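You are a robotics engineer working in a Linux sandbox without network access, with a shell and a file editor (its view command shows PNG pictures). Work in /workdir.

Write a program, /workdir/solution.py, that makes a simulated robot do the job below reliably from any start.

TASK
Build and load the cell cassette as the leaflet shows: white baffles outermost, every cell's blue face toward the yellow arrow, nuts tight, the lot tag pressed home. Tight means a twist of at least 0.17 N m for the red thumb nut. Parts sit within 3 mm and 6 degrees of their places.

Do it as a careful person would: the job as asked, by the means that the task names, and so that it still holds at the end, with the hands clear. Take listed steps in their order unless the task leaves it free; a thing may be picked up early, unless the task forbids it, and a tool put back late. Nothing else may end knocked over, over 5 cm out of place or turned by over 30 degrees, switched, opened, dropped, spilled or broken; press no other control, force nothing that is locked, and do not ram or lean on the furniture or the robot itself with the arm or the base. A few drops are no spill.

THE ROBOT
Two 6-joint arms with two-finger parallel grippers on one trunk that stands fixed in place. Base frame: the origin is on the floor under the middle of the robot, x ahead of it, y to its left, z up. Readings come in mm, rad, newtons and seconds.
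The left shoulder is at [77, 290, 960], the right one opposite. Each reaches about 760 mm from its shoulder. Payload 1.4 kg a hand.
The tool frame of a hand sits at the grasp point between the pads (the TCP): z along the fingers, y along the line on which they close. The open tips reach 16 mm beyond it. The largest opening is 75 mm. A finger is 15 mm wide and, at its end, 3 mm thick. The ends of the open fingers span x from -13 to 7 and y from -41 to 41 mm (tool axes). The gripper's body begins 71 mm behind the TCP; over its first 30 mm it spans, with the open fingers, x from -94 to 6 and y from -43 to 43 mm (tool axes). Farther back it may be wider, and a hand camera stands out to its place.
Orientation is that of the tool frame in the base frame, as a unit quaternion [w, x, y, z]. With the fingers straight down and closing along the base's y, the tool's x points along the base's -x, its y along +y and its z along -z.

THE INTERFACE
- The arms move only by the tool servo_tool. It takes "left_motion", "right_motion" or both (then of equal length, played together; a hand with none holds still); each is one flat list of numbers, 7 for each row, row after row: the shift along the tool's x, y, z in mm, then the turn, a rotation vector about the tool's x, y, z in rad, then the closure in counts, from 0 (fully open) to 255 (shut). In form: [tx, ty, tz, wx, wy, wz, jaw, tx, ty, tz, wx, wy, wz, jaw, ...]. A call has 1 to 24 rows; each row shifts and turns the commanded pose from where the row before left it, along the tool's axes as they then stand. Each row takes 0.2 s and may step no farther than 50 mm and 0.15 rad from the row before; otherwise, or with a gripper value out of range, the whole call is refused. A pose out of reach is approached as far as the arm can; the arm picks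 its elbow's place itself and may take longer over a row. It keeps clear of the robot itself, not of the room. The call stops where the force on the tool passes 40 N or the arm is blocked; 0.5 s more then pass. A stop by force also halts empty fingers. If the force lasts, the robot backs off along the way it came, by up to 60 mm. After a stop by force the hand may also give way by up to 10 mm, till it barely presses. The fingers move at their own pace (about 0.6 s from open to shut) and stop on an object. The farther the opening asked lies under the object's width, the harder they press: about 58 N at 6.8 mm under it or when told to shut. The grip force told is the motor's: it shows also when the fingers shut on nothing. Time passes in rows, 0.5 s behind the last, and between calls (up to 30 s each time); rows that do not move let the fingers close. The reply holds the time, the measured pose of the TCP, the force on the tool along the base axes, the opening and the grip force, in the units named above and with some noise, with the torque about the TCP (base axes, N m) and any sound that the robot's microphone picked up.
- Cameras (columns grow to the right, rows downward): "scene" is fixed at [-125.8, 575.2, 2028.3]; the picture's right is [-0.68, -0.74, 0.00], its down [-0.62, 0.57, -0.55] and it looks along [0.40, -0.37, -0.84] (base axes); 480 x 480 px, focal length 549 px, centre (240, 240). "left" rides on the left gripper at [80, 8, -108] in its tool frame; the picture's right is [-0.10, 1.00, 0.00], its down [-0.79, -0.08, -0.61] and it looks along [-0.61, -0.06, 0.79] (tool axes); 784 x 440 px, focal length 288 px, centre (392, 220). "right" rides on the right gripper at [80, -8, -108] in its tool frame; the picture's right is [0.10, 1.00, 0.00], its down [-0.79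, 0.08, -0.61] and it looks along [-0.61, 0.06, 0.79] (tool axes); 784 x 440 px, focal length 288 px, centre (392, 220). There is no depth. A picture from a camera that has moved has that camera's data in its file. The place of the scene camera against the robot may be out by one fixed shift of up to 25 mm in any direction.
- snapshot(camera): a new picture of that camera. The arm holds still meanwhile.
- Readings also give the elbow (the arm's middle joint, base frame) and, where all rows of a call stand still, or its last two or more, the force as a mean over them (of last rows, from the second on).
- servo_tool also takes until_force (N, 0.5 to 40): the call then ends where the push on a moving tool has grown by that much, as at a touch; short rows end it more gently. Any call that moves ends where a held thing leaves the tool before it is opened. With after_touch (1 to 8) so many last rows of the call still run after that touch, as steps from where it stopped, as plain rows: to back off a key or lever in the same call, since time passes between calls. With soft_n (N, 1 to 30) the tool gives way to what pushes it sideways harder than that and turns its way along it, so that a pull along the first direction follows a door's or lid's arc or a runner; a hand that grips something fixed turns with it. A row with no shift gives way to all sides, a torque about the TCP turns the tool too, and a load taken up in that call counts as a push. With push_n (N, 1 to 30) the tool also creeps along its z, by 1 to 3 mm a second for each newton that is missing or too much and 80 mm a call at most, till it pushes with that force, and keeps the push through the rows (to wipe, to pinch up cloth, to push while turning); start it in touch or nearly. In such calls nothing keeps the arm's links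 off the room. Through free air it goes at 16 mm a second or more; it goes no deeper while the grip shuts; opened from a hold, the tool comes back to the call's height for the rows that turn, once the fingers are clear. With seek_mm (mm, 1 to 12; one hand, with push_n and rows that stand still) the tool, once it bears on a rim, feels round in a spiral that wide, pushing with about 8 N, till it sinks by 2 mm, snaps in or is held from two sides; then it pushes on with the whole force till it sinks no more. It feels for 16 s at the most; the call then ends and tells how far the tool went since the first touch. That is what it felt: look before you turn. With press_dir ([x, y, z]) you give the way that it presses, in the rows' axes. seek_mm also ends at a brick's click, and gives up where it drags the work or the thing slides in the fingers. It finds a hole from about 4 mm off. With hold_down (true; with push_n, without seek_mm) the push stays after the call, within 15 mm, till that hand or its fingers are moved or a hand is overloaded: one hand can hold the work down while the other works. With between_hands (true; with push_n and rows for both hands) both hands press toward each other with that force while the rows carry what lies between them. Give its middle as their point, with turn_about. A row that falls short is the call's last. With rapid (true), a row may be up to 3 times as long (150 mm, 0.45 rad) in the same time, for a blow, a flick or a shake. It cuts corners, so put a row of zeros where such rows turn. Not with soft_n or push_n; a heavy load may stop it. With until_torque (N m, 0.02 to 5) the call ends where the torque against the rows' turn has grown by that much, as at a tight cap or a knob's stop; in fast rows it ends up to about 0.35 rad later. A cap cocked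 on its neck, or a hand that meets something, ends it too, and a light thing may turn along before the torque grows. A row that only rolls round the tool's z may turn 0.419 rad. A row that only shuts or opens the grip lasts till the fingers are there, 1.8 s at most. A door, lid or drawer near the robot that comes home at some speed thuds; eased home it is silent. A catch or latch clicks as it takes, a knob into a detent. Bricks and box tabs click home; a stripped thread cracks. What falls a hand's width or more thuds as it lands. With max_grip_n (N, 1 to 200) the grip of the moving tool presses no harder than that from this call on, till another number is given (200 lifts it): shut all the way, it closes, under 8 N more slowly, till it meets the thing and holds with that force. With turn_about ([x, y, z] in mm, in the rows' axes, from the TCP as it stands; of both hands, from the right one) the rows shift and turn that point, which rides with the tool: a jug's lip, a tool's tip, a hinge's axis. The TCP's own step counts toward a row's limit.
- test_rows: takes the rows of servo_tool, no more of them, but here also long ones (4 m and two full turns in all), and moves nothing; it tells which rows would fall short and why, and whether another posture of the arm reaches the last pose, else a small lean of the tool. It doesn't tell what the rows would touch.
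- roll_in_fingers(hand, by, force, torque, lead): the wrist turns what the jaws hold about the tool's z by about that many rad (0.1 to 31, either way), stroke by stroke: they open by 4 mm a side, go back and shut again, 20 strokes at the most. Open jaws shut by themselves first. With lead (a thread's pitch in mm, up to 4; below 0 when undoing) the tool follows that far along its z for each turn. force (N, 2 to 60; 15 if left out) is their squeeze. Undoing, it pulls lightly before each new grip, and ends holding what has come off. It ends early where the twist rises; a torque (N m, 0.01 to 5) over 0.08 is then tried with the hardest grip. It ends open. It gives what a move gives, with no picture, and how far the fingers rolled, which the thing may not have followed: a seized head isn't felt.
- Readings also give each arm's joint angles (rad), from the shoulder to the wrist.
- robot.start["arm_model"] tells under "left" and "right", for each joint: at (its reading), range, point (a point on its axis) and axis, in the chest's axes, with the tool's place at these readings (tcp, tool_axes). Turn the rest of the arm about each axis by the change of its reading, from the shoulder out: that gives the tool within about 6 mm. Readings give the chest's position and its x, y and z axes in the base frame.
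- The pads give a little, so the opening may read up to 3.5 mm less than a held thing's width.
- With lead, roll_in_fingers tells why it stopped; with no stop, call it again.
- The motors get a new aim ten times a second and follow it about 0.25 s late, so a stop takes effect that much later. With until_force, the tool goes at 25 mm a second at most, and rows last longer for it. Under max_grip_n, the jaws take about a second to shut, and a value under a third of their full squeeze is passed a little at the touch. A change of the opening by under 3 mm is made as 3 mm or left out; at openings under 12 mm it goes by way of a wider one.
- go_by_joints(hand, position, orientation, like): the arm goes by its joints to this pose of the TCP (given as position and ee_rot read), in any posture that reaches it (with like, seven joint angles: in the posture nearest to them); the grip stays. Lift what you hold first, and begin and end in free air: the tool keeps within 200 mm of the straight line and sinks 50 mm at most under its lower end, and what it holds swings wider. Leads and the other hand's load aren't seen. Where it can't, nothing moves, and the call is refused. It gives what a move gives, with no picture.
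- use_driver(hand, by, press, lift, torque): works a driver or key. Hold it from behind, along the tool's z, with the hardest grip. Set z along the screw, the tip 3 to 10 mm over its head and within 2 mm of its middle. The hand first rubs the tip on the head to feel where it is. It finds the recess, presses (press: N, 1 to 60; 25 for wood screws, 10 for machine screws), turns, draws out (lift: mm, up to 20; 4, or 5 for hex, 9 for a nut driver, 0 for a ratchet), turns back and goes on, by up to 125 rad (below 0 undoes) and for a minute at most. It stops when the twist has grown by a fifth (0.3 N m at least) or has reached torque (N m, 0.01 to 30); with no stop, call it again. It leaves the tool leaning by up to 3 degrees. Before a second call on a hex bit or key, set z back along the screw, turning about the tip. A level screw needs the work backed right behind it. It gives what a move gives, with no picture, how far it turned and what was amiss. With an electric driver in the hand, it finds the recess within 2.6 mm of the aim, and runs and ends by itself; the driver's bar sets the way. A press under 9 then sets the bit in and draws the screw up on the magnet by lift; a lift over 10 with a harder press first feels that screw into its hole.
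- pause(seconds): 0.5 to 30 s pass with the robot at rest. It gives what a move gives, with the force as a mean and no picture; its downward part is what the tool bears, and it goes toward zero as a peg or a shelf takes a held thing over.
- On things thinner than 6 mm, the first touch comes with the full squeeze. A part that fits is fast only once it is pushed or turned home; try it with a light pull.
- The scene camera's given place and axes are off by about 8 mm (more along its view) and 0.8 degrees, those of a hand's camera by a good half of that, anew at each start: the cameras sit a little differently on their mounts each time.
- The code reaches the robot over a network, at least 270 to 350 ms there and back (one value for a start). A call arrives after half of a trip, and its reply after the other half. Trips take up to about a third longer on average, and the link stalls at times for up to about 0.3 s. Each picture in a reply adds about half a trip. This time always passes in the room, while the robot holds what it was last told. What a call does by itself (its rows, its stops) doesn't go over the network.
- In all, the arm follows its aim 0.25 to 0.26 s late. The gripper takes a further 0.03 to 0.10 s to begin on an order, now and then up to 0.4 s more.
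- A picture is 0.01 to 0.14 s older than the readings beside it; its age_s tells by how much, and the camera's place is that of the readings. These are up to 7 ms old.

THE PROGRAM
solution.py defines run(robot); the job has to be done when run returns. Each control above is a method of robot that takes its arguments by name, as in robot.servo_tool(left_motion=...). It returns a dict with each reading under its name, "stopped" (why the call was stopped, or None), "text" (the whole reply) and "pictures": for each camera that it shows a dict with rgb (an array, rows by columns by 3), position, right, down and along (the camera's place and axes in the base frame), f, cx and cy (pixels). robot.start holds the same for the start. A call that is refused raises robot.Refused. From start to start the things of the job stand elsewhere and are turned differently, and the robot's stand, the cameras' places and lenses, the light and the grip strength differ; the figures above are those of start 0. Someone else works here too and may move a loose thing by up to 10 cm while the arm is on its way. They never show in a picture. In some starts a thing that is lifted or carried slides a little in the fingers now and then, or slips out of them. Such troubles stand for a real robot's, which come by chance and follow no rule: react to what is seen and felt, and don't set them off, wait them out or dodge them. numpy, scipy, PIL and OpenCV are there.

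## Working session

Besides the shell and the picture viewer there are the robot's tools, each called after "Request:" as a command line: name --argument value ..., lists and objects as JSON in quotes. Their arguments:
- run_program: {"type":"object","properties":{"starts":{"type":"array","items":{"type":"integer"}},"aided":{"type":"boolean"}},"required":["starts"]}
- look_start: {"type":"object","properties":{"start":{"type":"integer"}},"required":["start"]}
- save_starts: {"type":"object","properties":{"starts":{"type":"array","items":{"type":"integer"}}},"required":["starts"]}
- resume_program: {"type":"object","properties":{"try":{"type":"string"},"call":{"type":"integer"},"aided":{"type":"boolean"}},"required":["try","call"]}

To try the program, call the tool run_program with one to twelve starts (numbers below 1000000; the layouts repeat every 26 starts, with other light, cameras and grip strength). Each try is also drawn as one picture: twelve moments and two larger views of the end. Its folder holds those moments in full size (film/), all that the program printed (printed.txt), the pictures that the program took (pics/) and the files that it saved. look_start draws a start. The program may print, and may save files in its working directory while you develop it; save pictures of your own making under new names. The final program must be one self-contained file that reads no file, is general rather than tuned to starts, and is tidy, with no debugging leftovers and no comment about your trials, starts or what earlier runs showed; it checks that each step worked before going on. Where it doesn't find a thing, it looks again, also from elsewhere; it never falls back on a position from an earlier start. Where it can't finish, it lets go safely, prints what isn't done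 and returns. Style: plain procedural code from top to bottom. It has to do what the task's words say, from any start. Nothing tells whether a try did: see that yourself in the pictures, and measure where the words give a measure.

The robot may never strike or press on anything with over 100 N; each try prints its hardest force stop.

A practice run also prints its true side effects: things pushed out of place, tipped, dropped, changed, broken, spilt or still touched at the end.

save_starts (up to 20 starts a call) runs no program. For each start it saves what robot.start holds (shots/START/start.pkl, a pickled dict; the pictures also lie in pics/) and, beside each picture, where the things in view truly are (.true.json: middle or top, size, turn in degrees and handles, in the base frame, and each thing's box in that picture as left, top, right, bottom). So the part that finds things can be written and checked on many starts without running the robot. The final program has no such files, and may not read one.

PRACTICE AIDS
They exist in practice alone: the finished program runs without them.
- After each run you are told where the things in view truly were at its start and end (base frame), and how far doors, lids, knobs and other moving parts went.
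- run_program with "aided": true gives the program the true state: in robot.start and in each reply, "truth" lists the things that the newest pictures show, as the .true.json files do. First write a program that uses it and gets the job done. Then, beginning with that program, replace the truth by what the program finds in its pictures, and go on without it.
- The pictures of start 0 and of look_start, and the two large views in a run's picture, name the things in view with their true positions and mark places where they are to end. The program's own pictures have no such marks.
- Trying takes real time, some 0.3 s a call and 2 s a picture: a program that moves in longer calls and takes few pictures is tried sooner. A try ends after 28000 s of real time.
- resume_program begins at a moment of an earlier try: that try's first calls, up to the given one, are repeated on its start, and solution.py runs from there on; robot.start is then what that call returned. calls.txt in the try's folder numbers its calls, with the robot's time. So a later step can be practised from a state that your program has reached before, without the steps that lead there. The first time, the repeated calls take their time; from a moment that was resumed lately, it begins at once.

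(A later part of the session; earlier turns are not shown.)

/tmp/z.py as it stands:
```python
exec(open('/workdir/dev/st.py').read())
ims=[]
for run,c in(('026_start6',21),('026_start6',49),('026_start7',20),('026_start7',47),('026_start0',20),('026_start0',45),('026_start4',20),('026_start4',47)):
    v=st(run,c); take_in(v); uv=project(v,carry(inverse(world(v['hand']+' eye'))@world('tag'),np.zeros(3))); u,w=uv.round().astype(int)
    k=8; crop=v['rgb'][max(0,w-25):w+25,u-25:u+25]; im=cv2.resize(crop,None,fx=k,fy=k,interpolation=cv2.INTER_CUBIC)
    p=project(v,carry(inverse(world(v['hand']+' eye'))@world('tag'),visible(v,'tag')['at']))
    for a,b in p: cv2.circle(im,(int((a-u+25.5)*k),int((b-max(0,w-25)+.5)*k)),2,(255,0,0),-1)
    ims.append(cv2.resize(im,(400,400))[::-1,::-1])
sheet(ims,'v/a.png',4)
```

```bash
cd /workdir && cat src/40_vision.py src/45_find.py
```

```text
# ---------------------------------------------------------------- pictures

def camera_pose(hand, picture):
    u, _, v = np.linalg.svd(np.array([picture["right"], picture["down"], picture["along"]]).T)
    return frame(u @ v, picture["position"] - listed_shift[hand])


def distances(mask):
    return cv2.distanceTransform((~mask).astype(np.uint8), cv2.DIST_L2, 3).clip(0, 1000)


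def learn_table_colour(view):
    """The bare table has the commonest of the bright colours in the work area."""
    spots = np.array(list(itertools.product(range(340, 640, 8), range(-480, 480, 8), [TABLE])))
    uv = project(view, carry(inverse(world(view["hand"] + " eye")), spots)).astype(int)
    uv = uv[in_picture(view, uv)]
    pixels = view["image"][uv[:, 1], uv[:, 0]]
    pixels = pixels[pixels[:, 1:].min(1) > 0.6 * np.percentile(pixels[:, 1:].min(1), 95)]
    table_colour[view["hand"]] = np.median(pixels[pixels[:, 2] >= pixels[:, 0]], 0)


def colour_masks(view):
    """Sorts the pixels by their colour against that of the table, in the order of COLOURS."""
    c = np.log((view["image"] + 8) / (table_colour[view["hand"]] + 8))
    light, warm, green = c.mean(2), c[..., 0] - c[..., 2], c[..., 1] - (c[..., 0] + c[..., 2]) / 2
    bare = (abs(warm) < 0.12) & (abs(green) < 0.07) & (light > -0.6)
    nearby = [cv2.blur(cv2.blur(layer.astype(np.float32), (81, 81)), (81, 81)) for layer in (light * bare, bare)]
    light = light - nearby[0] / (nearby[1] + 0.01)
    neutral = (warm > 0.1) & (warm < 0.75) & (abs(green) < 0.2)
    return [(light < -0.75) | (neutral & (light < -0.08)), neutral & (light > -0.08), (green > 0.2) & (warm < 0.1),
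            (warm > 0.65) & (green < -0.17), (warm > 0.9) & (green > 0.2),
            (light < -0.4) & (warm < 0.05) & (green < -0.05), bare, neutral]


def make_view(hand, picture, width):
    """Takes in a picture: the distance of each pixel to edges of eight directions and to each colour."""
    image = cv2.GaussianBlur(picture["rgb"].astype(np.float32), (0, 0), 0.7)
    view = {"hand": hand, "image": image, "width": width, "f": picture["f"], "anchored": False,
            "centre": np.array([picture["cx"], picture["cy"]]) - 0.5,
            "joints": backward(hand, camera_pose(hand, picture) @ inverse(listed_mount[hand]))}
    stand_at(view)
    if hand not in table_colour:
        learn_table_colour(view)
    view["floor"] = 0.35 * float(table_colour[hand].mean())
    scale = (1 / (cv2.blur(image.mean(2), (5, 5)) + view["floor"]))[..., None] / 4
    gx, gy = cv2.Sobel(image, cv2.CV_32F, 1, 0) * scale, cv2.Sobel(image, cv2.CV_32F, 0, 1) * scale
    view["faint"] = max(0.03, 3 * float(np.median(np.sqrt((gx ** 2 + gy ** 2).sum(2)))))
    edges = cv2.Canny((gx * 4000).astype(np.int16), (gy * 4000).astype(np.int16),
                      2400 * view["faint"], 4000 * view["faint"], L2gradient=True) > 0
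    angle = np.arctan2(2 * (gx * gy).sum(2), (gx ** 2 - gy ** 2).sum(2))[edges]
    maps = []
    for k in range(8):
        alike = edges.copy()
        alike[edges] = abs(wrap(angle - k * math.pi / 4)) < 0.75
        maps.append(distances(alike))
    view["maps"] = np.array(maps + [distances(mask) for mask in colour_masks(view)])
    return view


def stand_at(view):
    """Puts the arm where it took the picture. Its unmodelled error fades as the posture changes."""
    hand = view["hand"]
    kept = math.exp(-norm(view["joints"] - seen_from.get(hand, 9)) / 0.6)
    part = place_in_state[hand]
    state["cov"][part, :] *= kept
    state["cov"][:, part] *= kept
    local[hand] = twist(untwist(local[hand]) * kept)
    loosen(hand, ARM_MISFIT * math.sqrt(1.02 - kept ** 2))
    seen_from[hand] = view["joints"]
    set_joints(hand, view["joints"])
    set_opening(hand, view["width"])


def project(view, points):
    return points[..., :2] / np.maximum(points[..., 2:], 5) * view["f"] + view["centre"]


def tangents(points, along):
    t = along[..., :2] * points[..., 2:] - points[..., :2] * along[..., 2:]
    return t / (norm(t)[..., None] + 1e-9)


def in_picture(view, uv, border=4):
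    height, width = view["image"].shape[:2]
    return (uv[..., 0] > border) & (uv[..., 0] < width - border - 1) & (uv[..., 1] > border) \
        & (uv[..., 1] < height - border - 1)


def behind(body, points, eye, margin):
    """Which points a model hides from the eye, all in the model's frame."""
    hidden = np.zeros(len(points), bool)
    with np.errstate(divide="ignore", invalid="ignore"):
        ends = (np.array([body["low"] - 2, body["high"] + 2])[:, None] - points) / (eye - points)
        near = np.flatnonzero(np.maximum(ends.min(0).max(1), 0) < np.minimum(ends.max(0).min(1), 1))
        points = points[near]
        for planes in body["planes"] if len(near) else ():
            rate = planes[:, :3] @ (eye - points).T
            t = (margin - planes[:, 3:] - planes[:, :3] @ points.T) / rate
            hidden[near] |= np.where(rate < 0, t, 0).max(0).clip(0) < np.where(rate >= 0, t, 1).min(0).clip(None, 1)
    return hidden


def unhidden(name, points, eye, blockers):
    """The indices of those points of a thing that none of the blockers hides from the point eye."""
    k, pose = np.arange(len(points)), world(name)
    for other in blockers:
        if len(k):
            back = inverse(world(other))
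            k = k[~behind(shape[other], carry(back @ pose, points[k]), carry(back, eye), -0.05 if other == name else 0.7)]
    return k


def exposed(name, eye, blockers, view=None):
    """The edge samples of a thing that show from the point eye, and the colour probes beside them."""
    m, pose = shape[name], world(name)
    rays = carry(inverse(pose), eye) - m["at"]
    facing = (m["normals"] * rays[:, None]).sum(2) / norm(rays)[:, None]
    k = np.flatnonzero(np.where(m["smooth"], facing.prod(1) < 0, facing.max(1) > 0))
    if view:
        points = carry(inverse(world(view["hand"] + " eye")) @ pose, m["at"][k])
        k = k[(points[:, 2] > 15) & in_picture(view, project(view, points))]
    k = k[unhidden(name, m["at"][k], eye, blockers)]
    painted = (m["paint"][k] >= 0) & (facing[k] > 0.33)
    probes = m["probes"][k][painted]
    shown = unhidden(name, probes, eye, blockers)
    return {"at": m["at"][k], "along": m["along"][k], "probes": probes[shown], "paint": m["paint"][k][painted][shown]}


def visible(view, name):
    return exposed(name, world(view["hand"] + " eye")[:3, 3], shape, view)


def closeness(view, sample, rots, ats, blur, ignored=None):
    """For many poses in the camera's frame: how near the samples fall to fitting edges and colours."""
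    rots = rots.transpose(0, 2, 1).astype(np.float32)
    points = sample["at"].astype(np.float32) @ rots + ats[:, None].astype(np.float32)
    t = tangents(points, sample["along"].astype(np.float32) @ rots)
    direction = np.round(np.arctan2(t[..., 0], -t[..., 1]) * 8 / math.pi).astype(int) % 8
    probes = sample["probes"].astype(np.float32) @ rots + ats[:, None].astype(np.float32)
    scores = []
    for where, layer in ((points, direction), (probes, 8 + sample["paint"])):
        if where.shape[1]:
            uv = project(view, where).round().astype(int)
            usable = in_picture(view, uv, 0)
            u, v = uv[..., 0] * usable, uv[..., 1] * usable
            if ignored is not None:
                usable &= ~ignored[v, u]
            scores.append(np.where(usable, 1 / (1 + (view["maps"][layer, v, u] / blur) ** 2), 0.3).mean(1))
    return np.mean(scores, 0)


def thinned(sample, count):
    edge = rng.permutation(len(sample["at"]))[:count]
    probe = rng.permutation(len(sample["paint"]))[:count // 2]
    return {key: values[edge if key in ("at", "along") else probe] for key, values in sample.items()}


def gathered(pose, samples):
    """The samples of several things in one frame."""
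    parts = []
    for name, s in samples.items():
        m = inverse(pose) @ world(name)
        parts.append((carry(m, s["at"]), s["along"] @ m[:3, :3].T, carry(m, s["probes"]), s["paint"]))
    return dict(zip(("at", "along", "probes", "paint"), map(np.concatenate, zip(*parts))))


def search(view, sample, seen, cov):
    """The twist within the uncertainty cov that lays the samples best onto the picture."""
    values, vectors = np.linalg.eigh(cov)
    root = vectors * np.sqrt(values.clip(0))
    sample = thinned(sample, 240)
    start = project(view, carry(seen, sample["at"]))
    reach = math.sqrt(sum(np.median(norm(project(view, carry(seen @ twist(c), sample["at"])) - start)) ** 2
                          for c in root.T))
    count = int(min(1200, 100 + 50 * reach))
    best, size = np.zeros((1, 6)), 1.2
    while size * reach > 0.7:
        draws = np.r_[best, best[rng.integers(len(best), size=count)] + size * rng.normal(size=(count, 6))]
        steps = draws @ root.T
        score = closeness(view, sample, seen[:3, :3] @ Rotation.from_rotvec(steps[:, 3:]).as_matrix(),
                          carry(seen, steps[:, :3]), max(1.5, 0.3 * size * reach)) - 0.003 * (draws ** 2).sum(1)
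        best = draws[np.argsort(-score)[:count // 16]]
        size *= 0.65
    return root @ best[0]


def edge_offsets(view, uv, t, reach):
    """Looks across each projected edge for the nearest good step in the picture: offset, strength and contrast.

    Blur moves a step toward its darker side by about a pixel times the contrast; that is taken off.
    """
    n = np.c_[-t[:, 1], t[:, 0]]
    s = np.arange(-2 * reach - 1.5, 2 * reach + 1.6, 0.5)
    strip = 0
    for aside in (-1.2, 0, 1.2):
        at = ((uv + aside * t)[:, None] + s[:, None] * n[:, None]).astype(np.float32)
        strip = strip + cv2.remap(view["image"], at, None, cv2.INTER_LINEAR, borderMode=cv2.BORDER_REPLICATE) / 3
    rise = norm(strip[:, 4:] - strip[:, :-4])
    strength = rise[:, 1:-1] / (strip[:, 3:-3].mean(2) + view["floor"]) / view["faint"]
    peak = (rise[:, 1:-1] > rise[:, :-2]) & (rise[:, 1:-1] >= rise[:, 2:]) & (strength > 0.8)
    merit = peak * np.sqrt(strength) * np.exp(-0.5 * (s[3:-3] / reach) ** 2)
    i, j = np.arange(len(uv)), merit.argmax(1)
    a, b, c = rise[i, j], rise[i, j + 1], rise[i, j + 2]
    before, after = strip[i, j].mean(1), strip[i, j + 6].mean(1)
    contrast = (before - after) / (before + after + 10)
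    return s[j + 3] + 0.25 * (a - c) / np.minimum(a - 2 * b + c, -1e-6) - contrast, strength[i, j] * peak[i, j], contrast


def evidence(view, sample, seen, reach):
    """What the edges say about a thing's pose: information matrix, pull, and how well they agree.

    The edges of the worst of the three directions count for half of that, so that a shift along a
    long thing shows. Blur lets a thing look a little larger or smaller, so its size tells its
    distance only roughly.
    """
    points, along = carry(seen, sample["at"]), sample["along"] @ seen[:3, :3].T
    uv, t = project(view, points), tangents(points, along)
    length = norm(project(view, points + along) - uv)
    offset, strength, contrast = edge_offsets(view, uv, t, reach)
    n = np.c_[-t[:, 1], t[:, 0]]
    pull = np.c_[n, -(n * points[:, :2]).sum(1) / points[:, 2]] * view["f"] / points[:, 2:] @ seen[:3, :3]
    jac = np.c_[pull, np.cross(sample["at"], pull)]
    weight = np.minimum(length / 12, 1) * np.minimum(strength / 3, 1) / (1 + (offset / (0.6 * reach)) ** 2) ** 2 / 0.3
    met, axis = length * ((strength > 0) & (abs(offset) < 1.1)), abs(sample["along"]).argmax(1)
    agree = (met.sum() / length.sum() + ((np.bincount(axis, met) + 13) / (np.bincount(axis, length) + 15)).min()) / 2
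    swell = (n * (uv - uv.mean(0))).sum(1) / (norm(uv - uv.mean(0)).mean() + 1)
    jac = np.c_[jac, 0.25 * swell, 0.4 * contrast]
    info, pull = jac.T @ (jac * weight[:, None]), jac.T @ (weight * offset)
    gain = info[:6, 6:] @ np.linalg.inv(info[6:, 6:] + np.eye(2))
    return info[:6, :6] - gain @ info[6:, :6], pull[:6] - gain @ pull[6:], agree, length.sum()


def fit(view, names):
    """Fits things that move together, the first leading, and updates the state.

    Returns for each: the share of its edges that are met, that of its colours, and its edges' length.
    """
    hand = view["hand"]
    eye = hand + " eye"
    result = {name: (0.0, 0.0, 0.0) for name in names}
    sample = gathered(world(names[0]), {name: visible(view, name) for name in names})
    if len(sample["at"]) < 8:
        return result
    cov = state["cov"]
    a = sensitivity(names[0], eye, arm_jacobians())
    doubt = a @ cov @ a.T + np.diag(spread(0.05, 0.01) ** 2)
    moved = cov @ a.T @ np.linalg.solve(doubt, search(view, sample, inverse(world(eye)) @ world(names[0]), doubt))
    nudge(moved)
    for i, reach in enumerate((3.0, 2.2, 1.6, 1.2, 1.2)):
        if i in (0, 3):
            samples = {name: s for name in names for s in [visible(view, name)] if len(s["at"]) > 3}
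            arms = arm_jacobians()
            slopes = {name: sensitivity(name, eye, arms) for name in samples}
        info, pull = np.zeros_like(cov), np.zeros(len(cov))
        for name, s in samples.items():
            seen = inverse(world(eye)) @ world(name)
            h, g, agree, length = evidence(view, s, seen, reach)
            info += slopes[name].T @ h @ slopes[name]
            pull += slopes[name].T @ g
            uv = project(view, carry(seen, s["probes"])).round().astype(int)
            k = in_picture(view, uv, 0)
            shaded = np.where(s["paint"][k] == COLOURS.index("white"), COLOURS.index("grey"), s["paint"][k])
            coloured = (view["maps"][8 + shaded, uv[k, 1], uv[k, 0]] < 1.2).mean() if k.sum() > 3 else agree
            result[name] = (agree, coloured, length)
        used = np.flatnonzero(info.any(0))
        info = info[np.ix_(used, used)]
        gain = cov[:, used] @ np.linalg.inv(np.eye(len(used)) + info @ cov[np.ix_(used, used)])
        step = gain @ (pull[used] + info @ moved[used]) - moved
        nudge(step)
        moved += step
    cov = cov - gain @ info @ cov[used]
    state["cov"] = (cov + cov.T) / 2
    return result


# ---------------------------------------------------------------- finding things on the table

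LYING = {"tag": shift(z=8.5) @ turn(Y, math.pi / 2) @ shift(z=-7)}
PLATES = [f"cell {k}" for k in range(1, 8)] + ["baffle 1", "baffle 2"]
CONTENTS = {"rack": {name: shift(PITCH * (k - 4), 0, 8) for k, name in enumerate(PLATES)},
            "stand": {"end plate 1": shift(-27, 0, 8), "end plate 2": shift(27, 0, 8)}}
THINGS = ["base", "rack", "stand", "comb 1", "comb 2", "bar", "nut 1", "nut 2", "tag", "block"]
IN_SLOT = spread((0.3, 1.5, 0.2), (0.1, 0.7, 0.3))
IN_GRIP = spread((1.0, 0.15, 1.0), (0.4, 1.0, 0.4))
leaflet = []


def rating(result):
    """The agreement of edges and colours over several things, and the length of their edges in pixels."""
    edges, colours, length = np.array(list(result.values())).T
    return (0.6 * edges + 0.4 * colours) @ length / (length.sum() + 1e-6), length.sum()


def unsettle(view, name, doubt):
    """Allows for a thing having moved in the ways that are open to it, and the camera until it is anchored."""
    if parent[name] is None:
        loosen_on_table(name, 3 * doubt, 1.5 * doubt)
        loosen(view["hand"], spread(2, 0.4) * min(doubt, 3) * (not view["anchored"]))
    elif parent[name] in HANDS:
        loosen(name, IN_GRIP * 2 * doubt, world(parent[name]))
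    else:
        loosen(name, spread(1.2, 1.0) * doubt)


def confirm(view, name):
    """Fits a thing with what it holds, looking farther off while the fit is poor, and keeps a good result.

    A farther fit must be clearly better. Returns whether the thing is there, or None if too little of it shows.
    """
    start, needed, best = remember(), 0.0, None
    for doubt in (0, 1, 4):
        unsettle(view, name, doubt)
        quality, length = rating(fit(view, with_contents(name)))
        note("  fit", name, doubt, quality, length) if length else 0
        if quality > 0.68 + 0.02 * doubt and length > 25 and length * (quality - 0.5) > needed:
            needed, best = length * (quality - 0.47) + 6, remember()
        restore(start)
        if length <= 25 and not doubt:
            return None
        if best and quality > 0.85:
            break
    restore(best or start)
    view["anchored"] |= bool(best) and parent[name] is None and length > 200
    return bool(best)


def taken_pixels(view, but):
    """The part of the picture that known things and the hands take up."""
    mask = np.zeros(view["image"].shape[:2], np.uint8)
    for name in set(shape) - set(but):
        for solid in shape[name]["solids"]:
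            points = carry(inverse(world(view["hand"] + " eye")) @ world(name), solid)
            if points[:, 2].min() > 5:
                cv2.fillConvexPoly(mask, cv2.convexHull(project(view, points).round().astype(np.int32)), 1)
    return cv2.dilate(mask, np.ones((3, 3))) > 0


def table_points(view, uv, height):
    """Where the rays through these pixels meet the level planes at these heights."""
    camera = world(view["hand"] + " eye")
    rays = np.c_[(uv - view["centre"]) / view["f"], np.ones(len(uv))] @ camera[:3, :3].T
    return camera[:3, 3] + rays * ((height - camera[2, 3]) / np.minimum(rays[:, 2], -1e-3))[:, None]


def likely_places(view, sample, taken):
    """The few places (x, y, yaw) on the table at which the samples best explain the free pixels."""
    back = inverse(world(view["hand"] + " eye"))
    places = []
    for colour in np.unique(sample["paint"]):
        pixels = np.argwhere((view["maps"][8 + colour] == 0) & ~taken)[:, ::-1]
        probes = sample["probes"][sample["paint"] == colour]
        probes = probes[rng.integers(len(probes), size=len(pixels))]
        at = table_points(view, pixels, TABLE + probes[:, 2])
        k = np.flatnonzero((at[:, 0] > 150) & (at[:, 0] < 800) & (abs(at[:, 1]) < 750))
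        if len(k) > 5:
            k, yaw = rng.choice(k, 3000), rng.uniform(-math.pi, math.pi, 3000)
            off = (probes[k, 0] + 1j * probes[k, 1]) * np.exp(1j * yaw)
            places.append(np.c_[at[k, 0] - off.real, at[k, 1] - off.imag, yaw])
    if not places:
        return []
    places, sample = np.concatenate(places), thinned(sample, 160)
    radius = norm(sample["at"][:, :2]).max()
    size = max(0.06 * radius, 2.5)
    for count in (40, 24, 12, 8, 5):
        rots = back[:3, :3] @ Rotation.from_rotvec(np.outer(places[:, 2], UP)).as_matrix()
        ats = carry(back, np.c_[places[:, :2], np.full(len(places), TABLE)])
        score, best = closeness(view, sample, rots, ats, max(1.5, 0.6 * size), taken), []
        while len(best) < count and score.max() > 0:
            best.append(places[score.argmax()])
            apart = norm(places[:, :2] - best[-1][:2]) + radius * abs(wrap(places[:, 2] - best[-1][2]))
            score[apart < 6 + 0.08 * radius] = 0
        places = np.repeat(best, 60, 0)
        places[np.arange(len(places)) % 60 > 0] += rng.normal(size=(59 * len(best), 3)) * (size, size, size / radius)
        size *= 0.65
    return best + [place + (0, 0, math.pi) for place in best[:2]]


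def stands_free(view, name):
    """The share of bare table among the free pixels just round a thing."""
    outline = taken_pixels(view, set(shape) - set(family(name))).astype(np.uint8)
    ring = (cv2.dilate(outline, np.ones((9, 9))) > cv2.dilate(outline, np.ones((5, 5)))) & ~taken_pixels(view, ())
    return (view["maps"][8 + COLOURS.index("table")][ring] < 1.2).mean() if ring.any() else 0.0


def find(view, name, within=np.inf):
    """Searches the picture for a thing on the table, with what it holds, this far from where it was."""
    known, memory, holder = name in shape, remember(), parent.get(name)
    if not known:
        add(name, None, np.eye(4))
        for part, pose in CONTENTS.get(name, {}).items():
            add(part, name, pose, IN_SLOT)
    names, before = with_contents(name), world(name)[:2, 3]
    rest = LYING.get(kind(name), np.eye(4))
    put(name, None, rest)
    sample = gathered(np.eye(4), {n: exposed(n, (0, 0, 1e6), names) for n in names})
    whole = norm(sample["along"]).sum()
    fresh, best, arms = remember(), (0.0, None), arm_jacobians()
    for x, y, yaw in likely_places(view, sample, taken_pixels(view, names)):
        if norm(before - (x, y)) > within:
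            continue
        restore(fresh)
        put(name, None, on_table(x, y, yaw) @ rest)
        tie(name, view["hand"] + " eye", arms)
        loosen_on_table(name, 4, 250 / norm(sample["at"][:, :2]).max())
        quality, length = rating(fit(view, names))
        share = length / whole * norm(world(name)[:3, 3] - world(view["hand"] + " eye")[:3, 3]) / view["f"]
        free = stands_free(view, name)
        note("find", name, x, y, yaw / DEG, quality, share, free)
        if quality > 0.8 and share > 0.45 and free > 0.65 and quality + 0.3 * free > best[0]:
            best = quality + 0.3 * free, remember()
    if best[1]:
        restore(best[1])
    elif known:
        parent[name] = holder
        restore(memory)
    else:
        restore(fresh)
        for n in names:
            del shape[n]
    return bool(best[1])


def with_contents(name):
    return [name] + [n for n in family(name) if n != name]


def take_in(view):
    """Sets the camera by the known things in its picture, the clearest first. Returns what was confirmed."""
    roots = [name for name in shape if parent[name] is None]
    eye = world(view["hand"] + " eye")[:3, 3]
    roots.sort(key=lambda name: -len(visible(view, name)["at"]) / norm(world(name)[:3, 3] - eye))
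    return {name: confirm(view, name) for name in roots}


def mark_leaflet(view):
    """Notes where something white that is no part stands on the table, as the leaflet does."""
    white = (view["maps"][8 + COLOURS.index("white")] == 0) & ~taken_pixels(view, ())
    white = cv2.morphologyEx(white.astype(np.uint8), cv2.MORPH_OPEN, np.ones((5, 5))) > 0
    feet = table_points(view, np.argwhere(white & (view["maps"][8 + COLOURS.index("table")] < 4))[:, ::-1], TABLE)
    leaflet.extend(feet[(feet[:, 0] > 560) & (feet[:, 0] < 860) & (abs(feet[:, 1]) < 450), :2])


def count_blue(view):
    """For both faces of the plate in each slot of the rack: how many spots look blue, and how many show."""
    tally, camera = np.zeros((9, 2, 2)), world(view["hand"] + " eye")
    eye = carry(inverse(world("rack")), camera[:3, 3])
    for slot, (face, k) in itertools.product(range(9), enumerate((-1, 1))):
        spots = np.array(list(itertools.product([PITCH * (slot - 4) + 4.5 * k], range(-54, 55, 9), range(30, 67, 4))))
        if (eye - spots[0])[0] * k > 0.2 * norm(eye - spots[0]):
            spots = spots[unhidden("rack", spots, camera[:3, 3], shape)]
            uv = project(view, carry(inverse(camera) @ world("rack"), spots)).round().astype(int)
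            u, v = uv[in_picture(view, uv)].T
            tally[slot, face] = (view["maps"][8 + COLOURS.index("blue"), v, u] < 1.2).sum(), len(u)
    return tally


def sort_plates(tally):
    """The seven plates with a blue face are the cells. Returns whether the colours were clear."""
    blue = tally[..., 0] / (tally[..., 1] + 5)
    order = np.argsort(-blue.max(1))
    note("blue", blue.T.ravel())
    for name, slot in zip(PLATES, order):
        put(name, "rack", shift(PITCH * (slot - 4), 0, 8) @ turn(Z, math.pi * blue[slot].argmax()), IN_SLOT)
    return blue[order[6]].max() > 2 * blue[order[7]].max() + 0.1
```

```bash
cd /workdir && cat lg.sh z.py crop.py dev/st.py dev/plansim.py dev/ed.py exp/two.py; ls runs | tail -20; du -sh runs
```

```text
#!/bin/bash
# lg.sh run [from] [to]: log without fit/find lines
awk -v a=${2:-0} -v b=${3:-99999} '$1>=a && $1<=b' runs/$1/log.txt | grep -v -e ' fit ' -e ' find ' | sed -E 's/ +/ /g; s/\[ /[/g; s/np.int64//g' | cut -c1-${W:-150}
"""z.py half-width thing run:call ... -> v/a.png: overlays cropped round a thing (call a-b = all; RAW=1 without dots)"""
exec(open('/workdir/dev/st.py').read())
from PIL import Image,ImageDraw
h=int(sys.argv[1]); name=sys.argv[2]; fs=[]
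for a in sys.argv[3:]:
    if ':' in a: r,a=a.split(':')
    have=sorted(int(f[-8:-4]) for f in glob.glob(f'runs/{r}/ov_*.jpg'))
    if '-' in a: lo,hi=map(int,a.split('-')); fs+=[(r,k) for k in have if lo<=k<=hi]
    else: fs.append((r,min(have,key=lambda k:abs(k-int(a)))))
c=min(int(os.environ.get('C',4)),len(fs)); w=int(os.environ.get('S',1600//max(c,2))); hh=h*3//4; t=w*hh//h
W=Image.new('RGB',(c*w,t*((len(fs)+c-1)//c)))
for i,(r,a) in enumerate(fs):
    v=st(r,a); n=held.get(v['hand']) or list(held.values())[0] if name=='held' else name
    u=project(v,carry(inverse(world(v['hand']+' eye')),middle(n))); cx,cy=int(1568-2*u[0]),int(880-2*u[1])
    im=Image.open(f'runs/{r}/ov_{a:04d}.jpg') if not os.environ.get('RAW') else Image.fromarray(overlay(v,v['rgb'],[]))
    im=im.crop((cx-h,cy-hh,cx+h,cy+hh)).resize((w,t),Image.LANCZOS); ImageDraw.Draw(im).text((4,2),f"{r[9:]}:{a} {v['hand']}",fill=(255,255,0))
    W.paste(im,((i%c)*w,(i//c)*t))
W.save('v/a.png'); print([a for r,a in fs])
"""crop.py half-width cx cy run:call ...  -> v/a.png (overlay coordinates, 1568x880); call a-b = all in the range; nearest call is used"""
import sys,glob,os
from PIL import Image
h,cx,cy=map(int,sys.argv[1:4]); fs=[]
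for a in sys.argv[4:]:
    if ':' in a: r,a=a.split(':')
    have=sorted(int(f[-8:-4]) for f in glob.glob(f'runs/{r}/ov_*.jpg'))
    if '-' in a: lo,hi=map(int,a.split('-')); fs+=[(r,k) for k in have if lo<=k<=hi]
    else: fs.append((r,min(have,key=lambda k:abs(k-int(a)))))
c=min(int(os.environ.get('C',4)),len(fs)); w=int(os.environ.get('S',1600//max(c,2))); hh=min(h*3//4,440); t=w*hh//h
W=Image.new('RGB',(c*w,t*((len(fs)+c-1)//c)))
from PIL import ImageDraw
for i,(r,a) in enumerate(fs):
    im=Image.open(f'runs/{r}/ov_{a:04d}.jpg').crop((cx-h,cy-hh,cx+h,cy+hh)).resize((w,t),Image.LANCZOS); ImageDraw.Draw(im).text((4,2),str(a),fill=(255,255,0))
    W.paste(im,((i%c)*w,(i//c)*t))
W.save('v/a.png'); print([a for r,a in fs])
import glob,pickle,gzip,sys,time,os,json
_src=''.join(open(f).read() for f in sorted(glob.glob('/workdir/src/*.py')))
exec(compile(_src,'src','exec'))
_h=open('/workdir/dev/hooks.py').read()
exec(_h[_h.index('_EXTRA'):_h.index('def checkpoint')]); exec(open('/workdir/dev/lib.py').read().split('\n',2)[2])
def cp(run,label):
    _load(pickle.load(open(sorted(glob.glob(f'/workdir/runs/{run}/cp_*_{label}.pkl'))[-1],'rb')))
    state.setdefault('rack',world('rack'))
    if 'table' not in state:
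        c=np.concatenate([footprint(n,world(n)) for n in THINGS]); state['table']=c.min(0),c.max(0)
_J={}
def rgb_of(run,pic):
    if run not in _J: _J[run]=[(f,json.load(open(f))) for f in sorted(glob.glob(f'/workdir/runs/{run}/pics/*t.json'))]
    f=min(_J[run],key=lambda fj:norm(np.array(fj[1]['position'])-pic['position'])+100*norm(np.array(fj[1]['along'])-pic['along']))[0]
    return cv2.imread(f[:-4]+'png')[...,::-1].copy()
def st(run,call):
    f=glob.glob(f'/workdir/runs/{run}/st_{call:04d}_*.gz')[0]; d=pickle.load(gzip.open(f)); _load(d); h,w=d['args']
    pic=dict(d['pic']); pic['rgb']=rgb_of(run,pic); v=make_view(h,pic,w); v['rgb']=pic['rgb']; return v
def where(n):
    m=world(n)@inverse(LYING.get(kind(n),np.eye(4))); return (*m[:2,3].round().astype(int).tolist(),round(heading(m)/DEG))
"""plansim.py run ... : runs the job logic with ideal skills from a survey checkpoint"""
exec(open('/workdir/dev/st.py').read())
out=[]
def wake(r): pass
def survey(r): pass
def examine(r,n): pass
def park(r,h): pass
def recover(r): pass
def pick(r,hand,name,hold,how): put(name,hand,inverse(hold)); held[hand]=name; out.append(f'aside {name} {where0[name]}' )
def set_down(r,hand,spot): n=held.pop(hand); put(n,None,spot); out[-1]+=f'->{where(n)}'
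def transfer(r,name,hand,hold,seat): put(name,'base',seat); mounted[name]=seat
def fasten(r,n): return True
def drag(robot,way,blockers,handle,hand,hold):
    name=root(handle)
    for other in blockers:
        if not stop_over(robot, other, list(footprint(name, way, 14)), False): out.append('NOPLACE '+other); raise LookupError("no place for " + other)
    a=where(name); put(name,None,way[-1]); out.append(f'DRAG {name} {a}->{where(name)} by {handle} {hand} [{len(done)}]')
def rake(robot,name,hand,*a):
    out.append(f'RAKE {name}'); raise RuntimeError('rake')
if __name__=='__main__':
  VERB=int(os.environ.get('V',0))
  for r in sys.argv[1:]:
    cp(r,'survey'); out.clear(); t=time.time(); where0={n:where(n) for n in THINGS}
    try: work(None); res='OK'
    except RuntimeError as e: res='FAIL '+str(e)
    print(r,res,round(time.time()-t),'s:',' | '.join(out),flush=True)
def sub(f,a,b,n=1):
    f=f if '/' in f else __import__('glob').glob(f'/workdir/src/{f}*.py')[0]
    s=open(f).read(); assert s.count(a)>=1,(f,a); assert n==0 or s.count(a)==1,('many',f,a); open(f,'w').write(s.replace(a,b))
def func(f,name,new):
    """replace a whole top-level function"""
    import re,glob
    f=glob.glob(f'/workdir/src/{f}*.py')[0]; s=open(f).read()
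    m=re.search(r'^def '+name+r'\(.*?(?=\n\n\n|\n?\Z)',s,re.S|re.M); assert m,(f,name)
    s=s[:m.start()]+new.strip('\n')+s[m.end():] if new else s[:m.start()]+s[m.end()+3:]
    open(f,'w').write(s)
STEPS[4]=STEPS[4][:2]; CAP=2000
023_start0
024_start6
024_start7
025_start0
026_start0
026_start4
026_start6
026_start7
027_start0
027_start1
027_start15
027_start16
027_start17
027_start18
027_start19
027_start2
027_start3
027_start4
027_start6
027_start7
3.4G	runs
```

```bash
cd /workdir && W=170 ./lg.sh 027_start17 | grep -v -e arrive | tail -45
```

```text
140 359.4 course base -0.99 [395.15 79.19] 89.11 ([], 'base', 'left') False
140 359.4 course base -0.86 [404.21 78.8 ] 84.99 ([], 'base', 'left') False
140 359.4 course base -0.62 [397.42 92.21] 86.18 ([], 'base', 'left') False
140 359.4 course base -0.56 [403.71 76.65] 88.91 ([], 'base', 'left') False
140 359.4 course base -0.08 [399.87 94.88] 89.83 ([], 'base', 'left') False
140 359.4 course base 0.01 [403.01 89.39] 92.6 ([], 'base', 'left') False
140 359.4 course base 0.04 [403.91 89.85] 90.02 ([], 'base', 'left') False
140 359.4 course base 0.18 [409.54 90.34] 81.25 ([], 'base', 'left') False
143 396.9 SOUGHT tag False
146 402.2 SOUGHT tag False
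147 405.7 at grasp base [-0.76 1.89 -1.21 -0.19 -0.34 0.31]
148 407.1 shut 9.9
149 408.6 drag base [-2.91 -1.37 0.67] [0. 0. 0.] [-1.27 -0.21 0.11]
150 410.0 drag base [-1.65 -1.03 0.52] [-0.52 -0.25 47.16] [-1.52 -0.36 0.19]
151 411.4 drag base [-1.22 -1.67 0.43] [-0.82 -0.43 83.72] [-2.01 0.02 -0.06]
152 412.8 drag base [-2.07 -1.43 0.62] [-1.04 -0.73 113.86] [-2.25 -0.21 0.08]
153 414.3 drag base [0.38 -1.71 0.37] [-1.41 -0.99 157.31] [-2.66 0.19 0.04]
154 415.8 drag base [1.78 -0.11 -0.11] [-1.34 -1.3 183.56] [-3.12 0.48 -0.06]
155 417.2 drag base [0.79 -1.35 0.08] [-1.02 -1.32 176. ] [-3.76 0.49 0.14]
156 418.6 drag base [0.77 -2.18 -0.07] [-0.88 -1.56 181.35] [-4.28 0.56 0.09]
161 424.7 SOUGHT tag False
161 424.7 DRAGGED base [11.83 -0.54 -0.03 0.03 -0.01 -1.68] [6.06 -0.49 -4.12 -0.63 0.46 -1.83]
161 424.7 CHECKPOINT tag wall 799 cpu 143
163 433.2 SOUGHT tag False
165 441.4 SOUGHT tag False
167 449.1 SOUGHT tag False
169 456.0 SOUGHT tag False
171 460.1 SOUGHT tag False
173 466.2 SOUGHT tag False
175 472.2 SOUGHT tag False
177 478.1 SOUGHT tag False
179 482.8 SOUGHT tag False
181 488.0 SOUGHT tag False
181 488.0 CHECKPOINT tag wall 860 cpu 165
183 495.8 SOUGHT tag False
185 502.7 SOUGHT tag False
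187 509.0 SOUGHT tag False
189 514.5 SOUGHT tag False
191 519.5 SOUGHT tag False
193 524.5 SOUGHT tag False
195 531.4 SOUGHT tag False
197 536.5 SOUGHT tag False
199 541.3 SOUGHT tag False
201 546.2 SOUGHT tag False
201 546.2 CHECKPOINT tag wall 911 cpu 182
```

```bash
cd /workdir && W=130 ./lg.sh 027_start18 | grep -e CHECK -e TROUB -e TRANSF -e STOPO -e DRAG -e 'IN SEAT' -e SOUGHT -e POOR -e 'NO SIDE' -e PRESSED -e jiggled
```

```text
20 65.9 CHECKPOINT survey wall 236 cpu 41
22 81.9 SOUGHT tag True
22 81.9 STOPOVER tag left [310.39 206.87]
43 127.1 CHECKPOINT tag wall 306 cpu 48
45 132.8 SOUGHT tag True
45 132.8 TRANSFER tag right [-141.3 -55.3 16. ] [0.29 0.63 -0.72]
79 224.0 jiggled tag [0.65 -4.23 9.29]
85 236.9 jiggled tag [0.38 -0.02 8.52]
110 276.9 IN SEAT tag [1.11 0.49 3.92] True
110 276.9 IN SEAT tag [1.11 0.49 3.92] True
110 276.9 CHECKPOINT tag wall 521 cpu 73
138 341.3 PRESSED True [[0.22 0.08 4.58]]
161 382.4 PRESSED True [[-0.21 -0.1 -1.28]]
161 382.4 IN SEAT tag [-0.21 -0.1 -1.28] True
161 382.4 CHECKPOINT tag wall 642 cpu 85
161 382.4 TRANSFER end plate 1 left [114. 0. 10.] [0.43 0.26 -0.87]
192 457.0 jiggled end plate 1 [-1.9 -7.42 90.9 ]
197 468.2 jiggled end plate 1 [-1.37 -6.21 91.3 ]
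202 481.6 jiggled end plate 1 [-2.91 -1.58 90.06]
270 612.0 CHECKPOINT end plate 1 wall 888 cpu 110
270 612.0 TRANSFER end plate 1 left [114. 0. 10.] [0.43 0.26 -0.86]
354 783.6 jiggled end plate 1 [-2.79 -4.27 17.81]
359 794.5 jiggled end plate 1 [-2.48 -5.05 17.22]
364 807.0 jiggled end plate 1 [-0.59 -0.54 12.73]
373 819.2 CHECKPOINT end plate 1 wall 1066 cpu 129
373 819.2 TRANSFER end plate 1 left [114. 0. 10.] [0.43 0.26 -0.87]
410 881.9 IN SEAT end plate 1 [-0.02 -0.23 -0.14] True
410 881.9 IN SEAT end plate 1 [-0.02 -0.23 -0.14] True
410 881.9 CHECKPOINT end plate 1 wall 1127 cpu 135
410 881.9 CHECKPOINT end plate 1 wall 1127 cpu 135
410 881.9 STOPOVER comb 1 left [299.55 226.39]
431 929.7 STOPOVER bar left [346.02 104.3 ]
480 1023.5 DRAGGED base [-4.14 -9.68 0.01 0. 0.01 4.02] [0.4 -5.97 -2.07 0.4 -1. 3.1 ]
480 1023.5 CHECKPOINT end plate 2 wall 1287 cpu 153
480 1023.5 TRANSFER end plate 2 left [-114. 0. 10.] [0.43 0.26 -0.87]
517 1095.7 IN SEAT end plate 2 [-0.26 -0.51 -0.25] True
517 1095.7 IN SEAT end plate 2 [-0.26 -0.51 -0.25] True
517 1095.7 CHECKPOINT end plate 2 wall 1360 cpu 159
517 1095.7 CHECKPOINT end plate 2 wall 1360 cpu 159
517 1095.7 TRANSFER comb 1 left [0. 66.5 54. ] [-0. -0.17 -0.98]
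544 1149.7 IN SEAT comb 1 [0.67 -0.09 -0.13 0.67 0.14 0.15] True
544 1149.7 IN SEAT comb 1 [0.67 -0.09 -0.13 0.67 0.14 0.15] True
544 1149.7 CHECKPOINT comb 1 wall 1421 cpu 167
544 1149.7 CHECKPOINT comb 1 wall 1421 cpu 167
544 1149.7 STOPOVER comb 2 left [288.55 267.9 ]
567 1198.5 CHECKPOINT comb 2 wall 1465 cpu 172
567 1198.5 TRANSFER comb 2 right [0. -66.5 54. ] [-0.02 0.5 -0.87]
600 1269.9 IN SEAT comb 2 [-0.03 0.62 -0.25 -0.03 0.12 -0.15] True
600 1269.9 IN SEAT comb 2 [-0.03 0.62 -0.25 -0.03 0.12 -0.15] True
600 1269.9 CHECKPOINT comb 2 wall 1541 cpu 180
600 1269.9 CHECKPOINT comb 2 wall 1541 cpu 180
600 1269.9 TRANSFER baffle 2 right [-88. 0. 10.] [0.06 -0.16 -0.98]
691 1472.8 CHECKPOINT baffle 1 wall 1867 cpu 206
691 1472.8 TRANSFER baffle 1 right [-88. 0. 10.] [0.06 -0.17 -0.98]
722 1530.4 IN SEAT baffle 1 [0.35 0.58 0.04 -0.1 0.58 -0.12] True
722 1530.4 IN SEAT baffle 1 [0.35 0.58 0.04 -0.1 0.58 -0.12] True
722 1530.4 CHECKPOINT baffle 1 wall 1931 cpu 215
722 1530.4 CHECKPOINT baffle 1 wall 1931 cpu 215
722 1530.4 TRANSFER baffle 2 right [88. 0. 10.] [0.18 -0.47 -0.86]
811 1725.9 CHECKPOINT baffle 2 wall 2234 cpu 238
811 1725.9 TRANSFER baffle 2 right [88. 0. 10.] [0.23 -0.57 -0.79]
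898 1907.3 CHECKPOINT baffle 2 wall 2538 cpu 265
898 1907.3 TRANSFER baffle 2 right [88. 0. 10.] [0.23 -0.57 -0.78]
934 1977.9 IN SEAT baffle 2 [-0.48 0.22 0.65 -0.67 0.22 0.59] True
934 1977.9 IN SEAT baffle 2 [-0.48 0.22 0.65 -0.67 0.22 0.59] True
934 1977.9 CHECKPOINT baffle 2 wall 2643 cpu 274
934 1977.9 CHECKPOINT baffle 2 wall 2643 cpu 274
934 1977.9 TRANSFER cell 1 right [-66. 0. 10.] [0.06 -0.17 -0.98]
```

```bash
cd /workdir && W=130 ./lg.sh 027_start18 161 410 | grep -v -e arrive -e 'side view' | head -70
```

```text
161 382.4 PRESSED True [[-0.21 -0.1 -1.28]]
161 382.4 IN SEAT tag [-0.21 -0.1 -1.28] True
161 382.4 stray 0
161 382.4 CHECKPOINT tag wall 642 cpu 85
161 382.4 TRANSFER end plate 1 left [114. 0. 10.] [0.43 0.26 -0.87]
168 403.7 at grasp end plate 1 [0.19 -0.15 -0.64 -0.18 -0.07 0.02]
169 405.2 shut 11.3
171 407.3 in hand [-0.33 -0.03 -0.2 -0.18 0.14 0.17]
173 412.8 TRUE end plate 1 [114.9 6.2 139. ] err [-0.7 0.5 0.2] tilt 2
175 419.2 TRUE end plate 1 [113.9 6.2 139. ] err [-0.2 0.4 0.5] tilt 2
179 427.9 TRUE end plate 1 [114.1 -2.8 139. ] err [-0.6 0.4 -0.4] tilt 0
179 427.9 hover end plate 1 [-0.69 -2.54 95.6 ]
183 436.7 TRUE end plate 1 [112. 0.2 141. ] err [-0.1 -0.3 -0.7] tilt 0
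183 436.7 hover end plate 1 [-2.16 -0.24 97.33]
187 445.4 TRUE end plate 1 [114.1 -1.8 143. ] err [-0.1 -0.5 -0.5] tilt 0
187 445.4 hover end plate 1 [-0.22 -2.37 99.5 ]
191 450.9 TRUE end plate 1 [113.1 -1.8 133. ] err [-0.9 0. 0. ] tilt 1
191 450.9 down end plate 1 [-2.11 -2.37 90.05] [2.0, -0.4, 1.6]
192 457.0 jiggled end plate 1 [-1.9 -7.42 90.9 ]
195 459.8 TRUE end plate 1 [110.1 -5.9 134. ] err [-0.2 0. -0.3] tilt 2
195 459.8 down end plate 1 [-4.75 -6.75 90.75] [2.0, -2.0, 1.3]
197 468.2 jiggled end plate 1 [-1.37 -6.21 91.3 ]
200 471.2 TRUE end plate 1 [113.1 -4.8 134. ] err [-0.1 -0.5 -0.4] tilt 2
200 471.2 down end plate 1 [-1.48 -6.12 90.61] [-0.1, -2.3, 0.4]
202 481.6 jiggled end plate 1 [-2.91 -1.58 90.06]
207 487.8 TRUE end plate 1 [114. -0.8 115. ] err [-0.4 0.1 -0.2] tilt 1
207 487.8 down end plate 1 [-0.73 -0.83 71.83] [2.0, -1.1, -0.8]
209 491.2 TRUE end plate 1 [112.1 -2.8 148. ] err [-0.6 0.3 -0.5] tilt 1
210 491.2 TRUE end plate 1 [112.1 -2.8 148. ] err [-0.5 0.5 -0.3] tilt 1
214 501.6 TRUE end plate 1 [113.1 -1.8 139. ] err [0.2 0.7 -0.1] tilt 0
214 501.6 hover end plate 1 [-0.97 -1.27 95.88]
218 510.5 TRUE end plate 1 [112.1 -3.8 139. ] err [-0.4 0.7 -0.3] tilt 1
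218 510.5 hover end plate 1 [-2.48 -3.52 95.68]
222 518.9 TRUE end plate 1 [112.1 -2.8 139. ] err [0. 0.1 0.1] tilt 0
222 518.9 hover end plate 1 [-2.04 -2.94 96.09]
224 521.9 TRUE end plate 1 [110.1 -5.9 147. ] err [-0.4 0.5 -0.7] tilt 1
225 521.9 TRUE end plate 1 [110.1 -5.9 147. ] err [-0.3 0.7 -0.5] tilt 1
229 531.6 TRUE end plate 1 [112.1 -3.8 140. ] err [-0.1 0.3 -0.4] tilt 1
229 531.6 hover end plate 1 [-2.21 -3.96 96.6 ]
233 540.0 TRUE end plate 1 [113.1 -3.8 142. ] err [-0.3 0.6 -0.4] tilt 0
233 540.0 hover end plate 1 [-1.41 -3.41 98.58]
237 548.5 TRUE end plate 1 [112.1 -3.8 141. ] err [-0.4 0.6 0.1] tilt 1
237 548.5 hover end plate 1 [-2.54 -3.53 98.06]
239 551.3 TRUE end plate 1 [109.1 -4.9 150. ] err [-0.8 -0.1 -0.7] tilt 1
240 551.3 TRUE end plate 1 [109.1 -4.9 150. ] err [1.1 -0.1 -0.6] tilt 1
244 561.6 TRUE end plate 1 [111. -0.8 141. ] err [0. -0.1 0.2] tilt 0
244 561.6 hover end plate 1 [-3.05 -1.11 98.24]
248 570.6 TRUE end plate 1 [112.1 -1.8 137. ] err [-0.3 0.1 -0.3] tilt 0
248 570.6 hover end plate 1 [-2.5 -1.98 93.66]
252 579.4 TRUE end plate 1 [112.1 -2.8 142. ] err [-0.1 -0.3 -0.8] tilt 1
252 579.4 hover end plate 1 [-2.4 -3.42 98.17]
265 604.6 down end plate 1 [-0.64 -1.13 0.2 ] [-0.1, 0.6, 2.5]
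270 612.0 CHECKPOINT end plate 1 wall 888 cpu 110
270 612.0 TRANSFER end plate 1 left [114. 0. 10.] [0.43 0.26 -0.86]
276 623.3 at grasp end plate 1 [0.12 -1.34 0.36 0. 0.24 0.09]
277 624.9 shut 11.3
279 627.0 in hand [-0.06 -0.05 -1.14 -0.71 0.01 0.48]
281 632.4 TRUE end plate 1 [117. 3.3 147. ] err [0.1 -0.2 -0.9] tilt 1
282 632.4 TRUE end plate 1 [117. 3.3 147. ] err [0.3 0.1 -0.6] tilt 1
286 643.3 TRUE end plate 1 [114.1 -1.8 140. ] err [-0.2 -0.1 -0.5] tilt 0
286 643.3 hover end plate 1 [-0.09 -2. 96.55]
290 651.8 TRUE end plate 1 [112.1 -3.8 144. ] err [-0.2 0.6 -0.3] tilt 1
290 651.8 hover end plate 1 [-2.42 -3.61 100.74]
294 660.4 TRUE end plate 1 [112.1 -4.8 141. ] err [-0.4 0.7 -0.3] tilt 1
294 660.4 hover end plate 1 [-2.61 -4.48 97.75]
296 663.1 TRUE end plate 1 [107.1 -5.9 152. ] err [-0.2 -0.2 -0.7] tilt 1
297 663.1 TRUE end plate 1 [107.1 -5.9 152. ] err [-0.1 0.1 -0.5] tilt 1
301 672.8 TRUE end plate 1 [112.1 -3.8 142. ] err [-0.3 0.1 -0.2] tilt 1
301 672.8 hover end plate 1 [-2.33 -4.1 98.78]
305 681.2 TRUE end plate 1 [113.1 -3.8 140. ] err [-0.5 0.2 0.3] tilt 0
```

```bash
cd /workdir && W=150 ./lg.sh 027_start18 600 691 | head -70
```

```text
600 1269.9 TRUE comb 2 [-1.5 -66.3 61. ] err [1.4 0.2 -0.2] tilt 0
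600 1269.9 IN SEAT comb 2 [-0.03 0.62 -0.25 -0.03 0.12 -0.15] True
600 1269.9 IN SEAT comb 2 [-0.03 0.62 -0.25 -0.03 0.12 -0.15] True
600 1269.9 CHECKPOINT comb 2 wall 1541 cpu 180
600 1269.9 CHECKPOINT comb 2 wall 1541 cpu 180
600 1269.9 TRANSFER baffle 2 right [-88. 0. 10.] [0.06 -0.16 -0.98]
605 1285.8 arrive right [0.6 -0.5 0.36 1.15 1.52 -12.75]
607 1289.1 at grasp baffle 2 [-0.07 -1.44 -0.22 -0.01 0.39 0.13]
608 1290.5 shut 2.7
610 1292.6 in hand [0.33 -0. -0.74 -0.09 -0.51 -0.21]
610 1292.6 tight route right -3.54
612 1299.2 TRUE baffle 2 [-89.7 4.3 108. ] err [0.5 -0.7 0.4] tilt 1
615 1312.2 side view baffle 2 True 716.51 [-0.09 0.09 0. 0. -0.03 0. ]
616 1317.9 arrive right [4.62 23.9 1.11 -85.59 3.54 11.48]
617 1320.5 arrive right [4.26 23.05 0.97 -89.74 6.43 10.1 ]
618 1323.0 arrive right [3.42 22.22 1.18 -95.55 11.94 10.7 ]
619 1323.0 TRUE baffle 2 [-117.5 -4.2 108. ] err [-0.2 -0.5 0.6] tilt 6
619 1323.0 hover baffle 2 [-33.58 -4.98 67.52 -32.39 -4.99 66. ]
620 1327.2 arrive right [3.73 25.34 1.38 -116.12 23.2 8.59]
621 1329.7 arrive right [-1.12 25.72 1.19 -113.44 10.59 12.52]
622 1332.2 arrive right [-1.94 25.38 1.26 -115.37 11.06 14.77]
623 1332.2 TRUE baffle 2 [-117.1 2.1 108. ] err [-0.5 -0.2 0.1] tilt 7
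623 1332.2 hover baffle 2 [-33.63 1.69 66.86 -32.96 1.69 65.81]
624 1336.2 arrive right [-2.17 25.96 1.31 -118.64 12.02 16.36]
625 1338.7 arrive right [-2.87 25.94 1.49 -122.05 16.79 18.91]
626 1341.2 arrive right [-3.09 26.05 1.23 -122.29 14.78 18.88]
627 1341.2 TRUE baffle 2 [-117.6 4.1 108. ] err [0.1 -0.9 0.2] tilt 7
627 1341.2 hover baffle 2 [-33.52 2.76 67.27 -33.4 2.75 65.58]
629 1344.8 TRUE baffle 2 [-117.2 10.4 108. ] err [-0.4 0.1 0.8] tilt 9
630 1344.8 TRUE baffle 2 [-117.2 10.4 108. ] err [-0.4 0. 0.9] tilt 9
630 1344.8 side view baffle 2 True 366.49 [-0.01 0.01 0.12 0.1 -0.02 0.03]
631 1350.8 arrive right [-10.01 24.1 1.36 -135.25 1.62 28.21]
632 1353.3 arrive right [-8.95 24.73 1.78 -122.61 -6.76 18.35]
633 1355.8 arrive right [-8.72 24.94 1.72 -120.55 -7.16 18.08]
634 1355.8 TRUE baffle 2 [-117.2 10.4 109. ] err [-0.2 -0.6 -0.2] tilt 7
634 1355.8 hover baffle 2 [-33.84 10.08 66.58 -33.14 10.07 67.57]
635 1359.8 arrive right [-8.1 26.16 3.53 -119.55 -12.63 13.02]
636 1362.3 arrive right [-8.2 25.97 3.24 -123.14 -9.98 15.55]
637 1364.8 arrive right [-7.65 26.25 3.24 -119.21 -13.01 15.25]
638 1364.8 TRUE baffle 2 [-116.7 8.4 109. ] err [-0.8 0.4 0.2] tilt 7
638 1364.8 hover baffle 2 [-33.85 9.25 66.57 -32.82 9.24 68.25]
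639 1368.7 arrive right [-7.39 26.1 3.35 -117.65 -12.66 14.67]
640 1371.2 arrive right [-7.44 25.93 2.93 -123.52 -9.42 15.22]
641 1373.7 arrive right [-6.62 26.17 3.44 -116.02 -15.09 12.39]
642 1373.7 TRUE baffle 2 [-117.4 7.2 109. ] err [-0.2 0.7 0.3] tilt 7
642 1373.7 hover baffle 2 [-33.91 8.39 66.55 -32.68 8.37 68.44]
644 1377.2 TRUE baffle 2 [-117.4 7.2 108. ] err [-0.3 0.7 0.9] tilt 7
645 1377.2 TRUE baffle 2 [-117.4 7.2 108. ] err [-0.3 0.5 0.8] tilt 7
645 1377.2 side view baffle 2 True 366.57 [-0. -0.15 -0.12 0.06 -0.02 0.02]
646 1383.1 arrive right [-6.08 24.2 2.04 -113.1 -6.1 12.93]
647 1385.6 arrive right [-5.78 24.2 1.99 -113.07 -6.15 12.92]
648 1388.1 arrive right [-6.09 24.15 1.71 -114.2 -1.85 17.19]
649 1388.1 TRUE baffle 2 [-117.4 7.2 108. ] err [-0.2 -0.6 0.3] tilt 7
649 1388.1 hover baffle 2 [-33.89 6.67 66.52 -33.16 6.67 66.59]
650 1392.1 arrive right [-5.69 26.07 2.34 -120.45 -3.76 15.03]
651 1394.6 arrive right [-5.43 26.03 2.3 -118.59 -2. 10.87]
652 1397.1 arrive right [-5.49 26.01 2.21 -118.38 -2.04 12.83]
653 1397.1 TRUE baffle 2 [-118.1 6. 108. ] err [0.5 -0.1 0.5] tilt 7
653 1397.1 hover baffle 2 [-34.09 6.07 66.56 -32.91 6.06 66.93]
654 1401.0 arrive right [-4.79 26.02 2.57 -116.12 -5.77 8.13]
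655 1403.5 arrive right [-5.27 25.75 2.18 -122.88 1.53 15.17]
656 1406.0 arrive right [-5.2 25.63 2.3 -120.88 1.21 14.92]
657 1406.0 TRUE baffle 2 [-118.1 6. 108. ] err [0.4 -0.3 0.3] tilt 7
657 1406.0 hover baffle 2 [-34.12 5.73 66.57 -33.16 5.73 66.5 ]
659 1409.5 TRUE baffle 2 [-117.7 8.2 109. ] err [0.1 -0.5 0.1] tilt 8
660 1409.5 TRUE baffle 2 [-117.7 8.2 109. ] err [0.1 -0.6 0. ] tilt 8
660 1409.5 side view baffle 2 True 366.32 [0.02 0.03 -0.07 0.16 -0.02 0.02]
661 1415.3 arrive right [-6.24 24.36 1.47 -116.6 -6.23 11.21]
662 1417.8 arrive right [-6.08 24.38 1.33 -116.13 -4.3 13.2 ]
663 1420.3 arrive right [-5.71 24.41 1.58 -114.29 -4.63 10.97]
```

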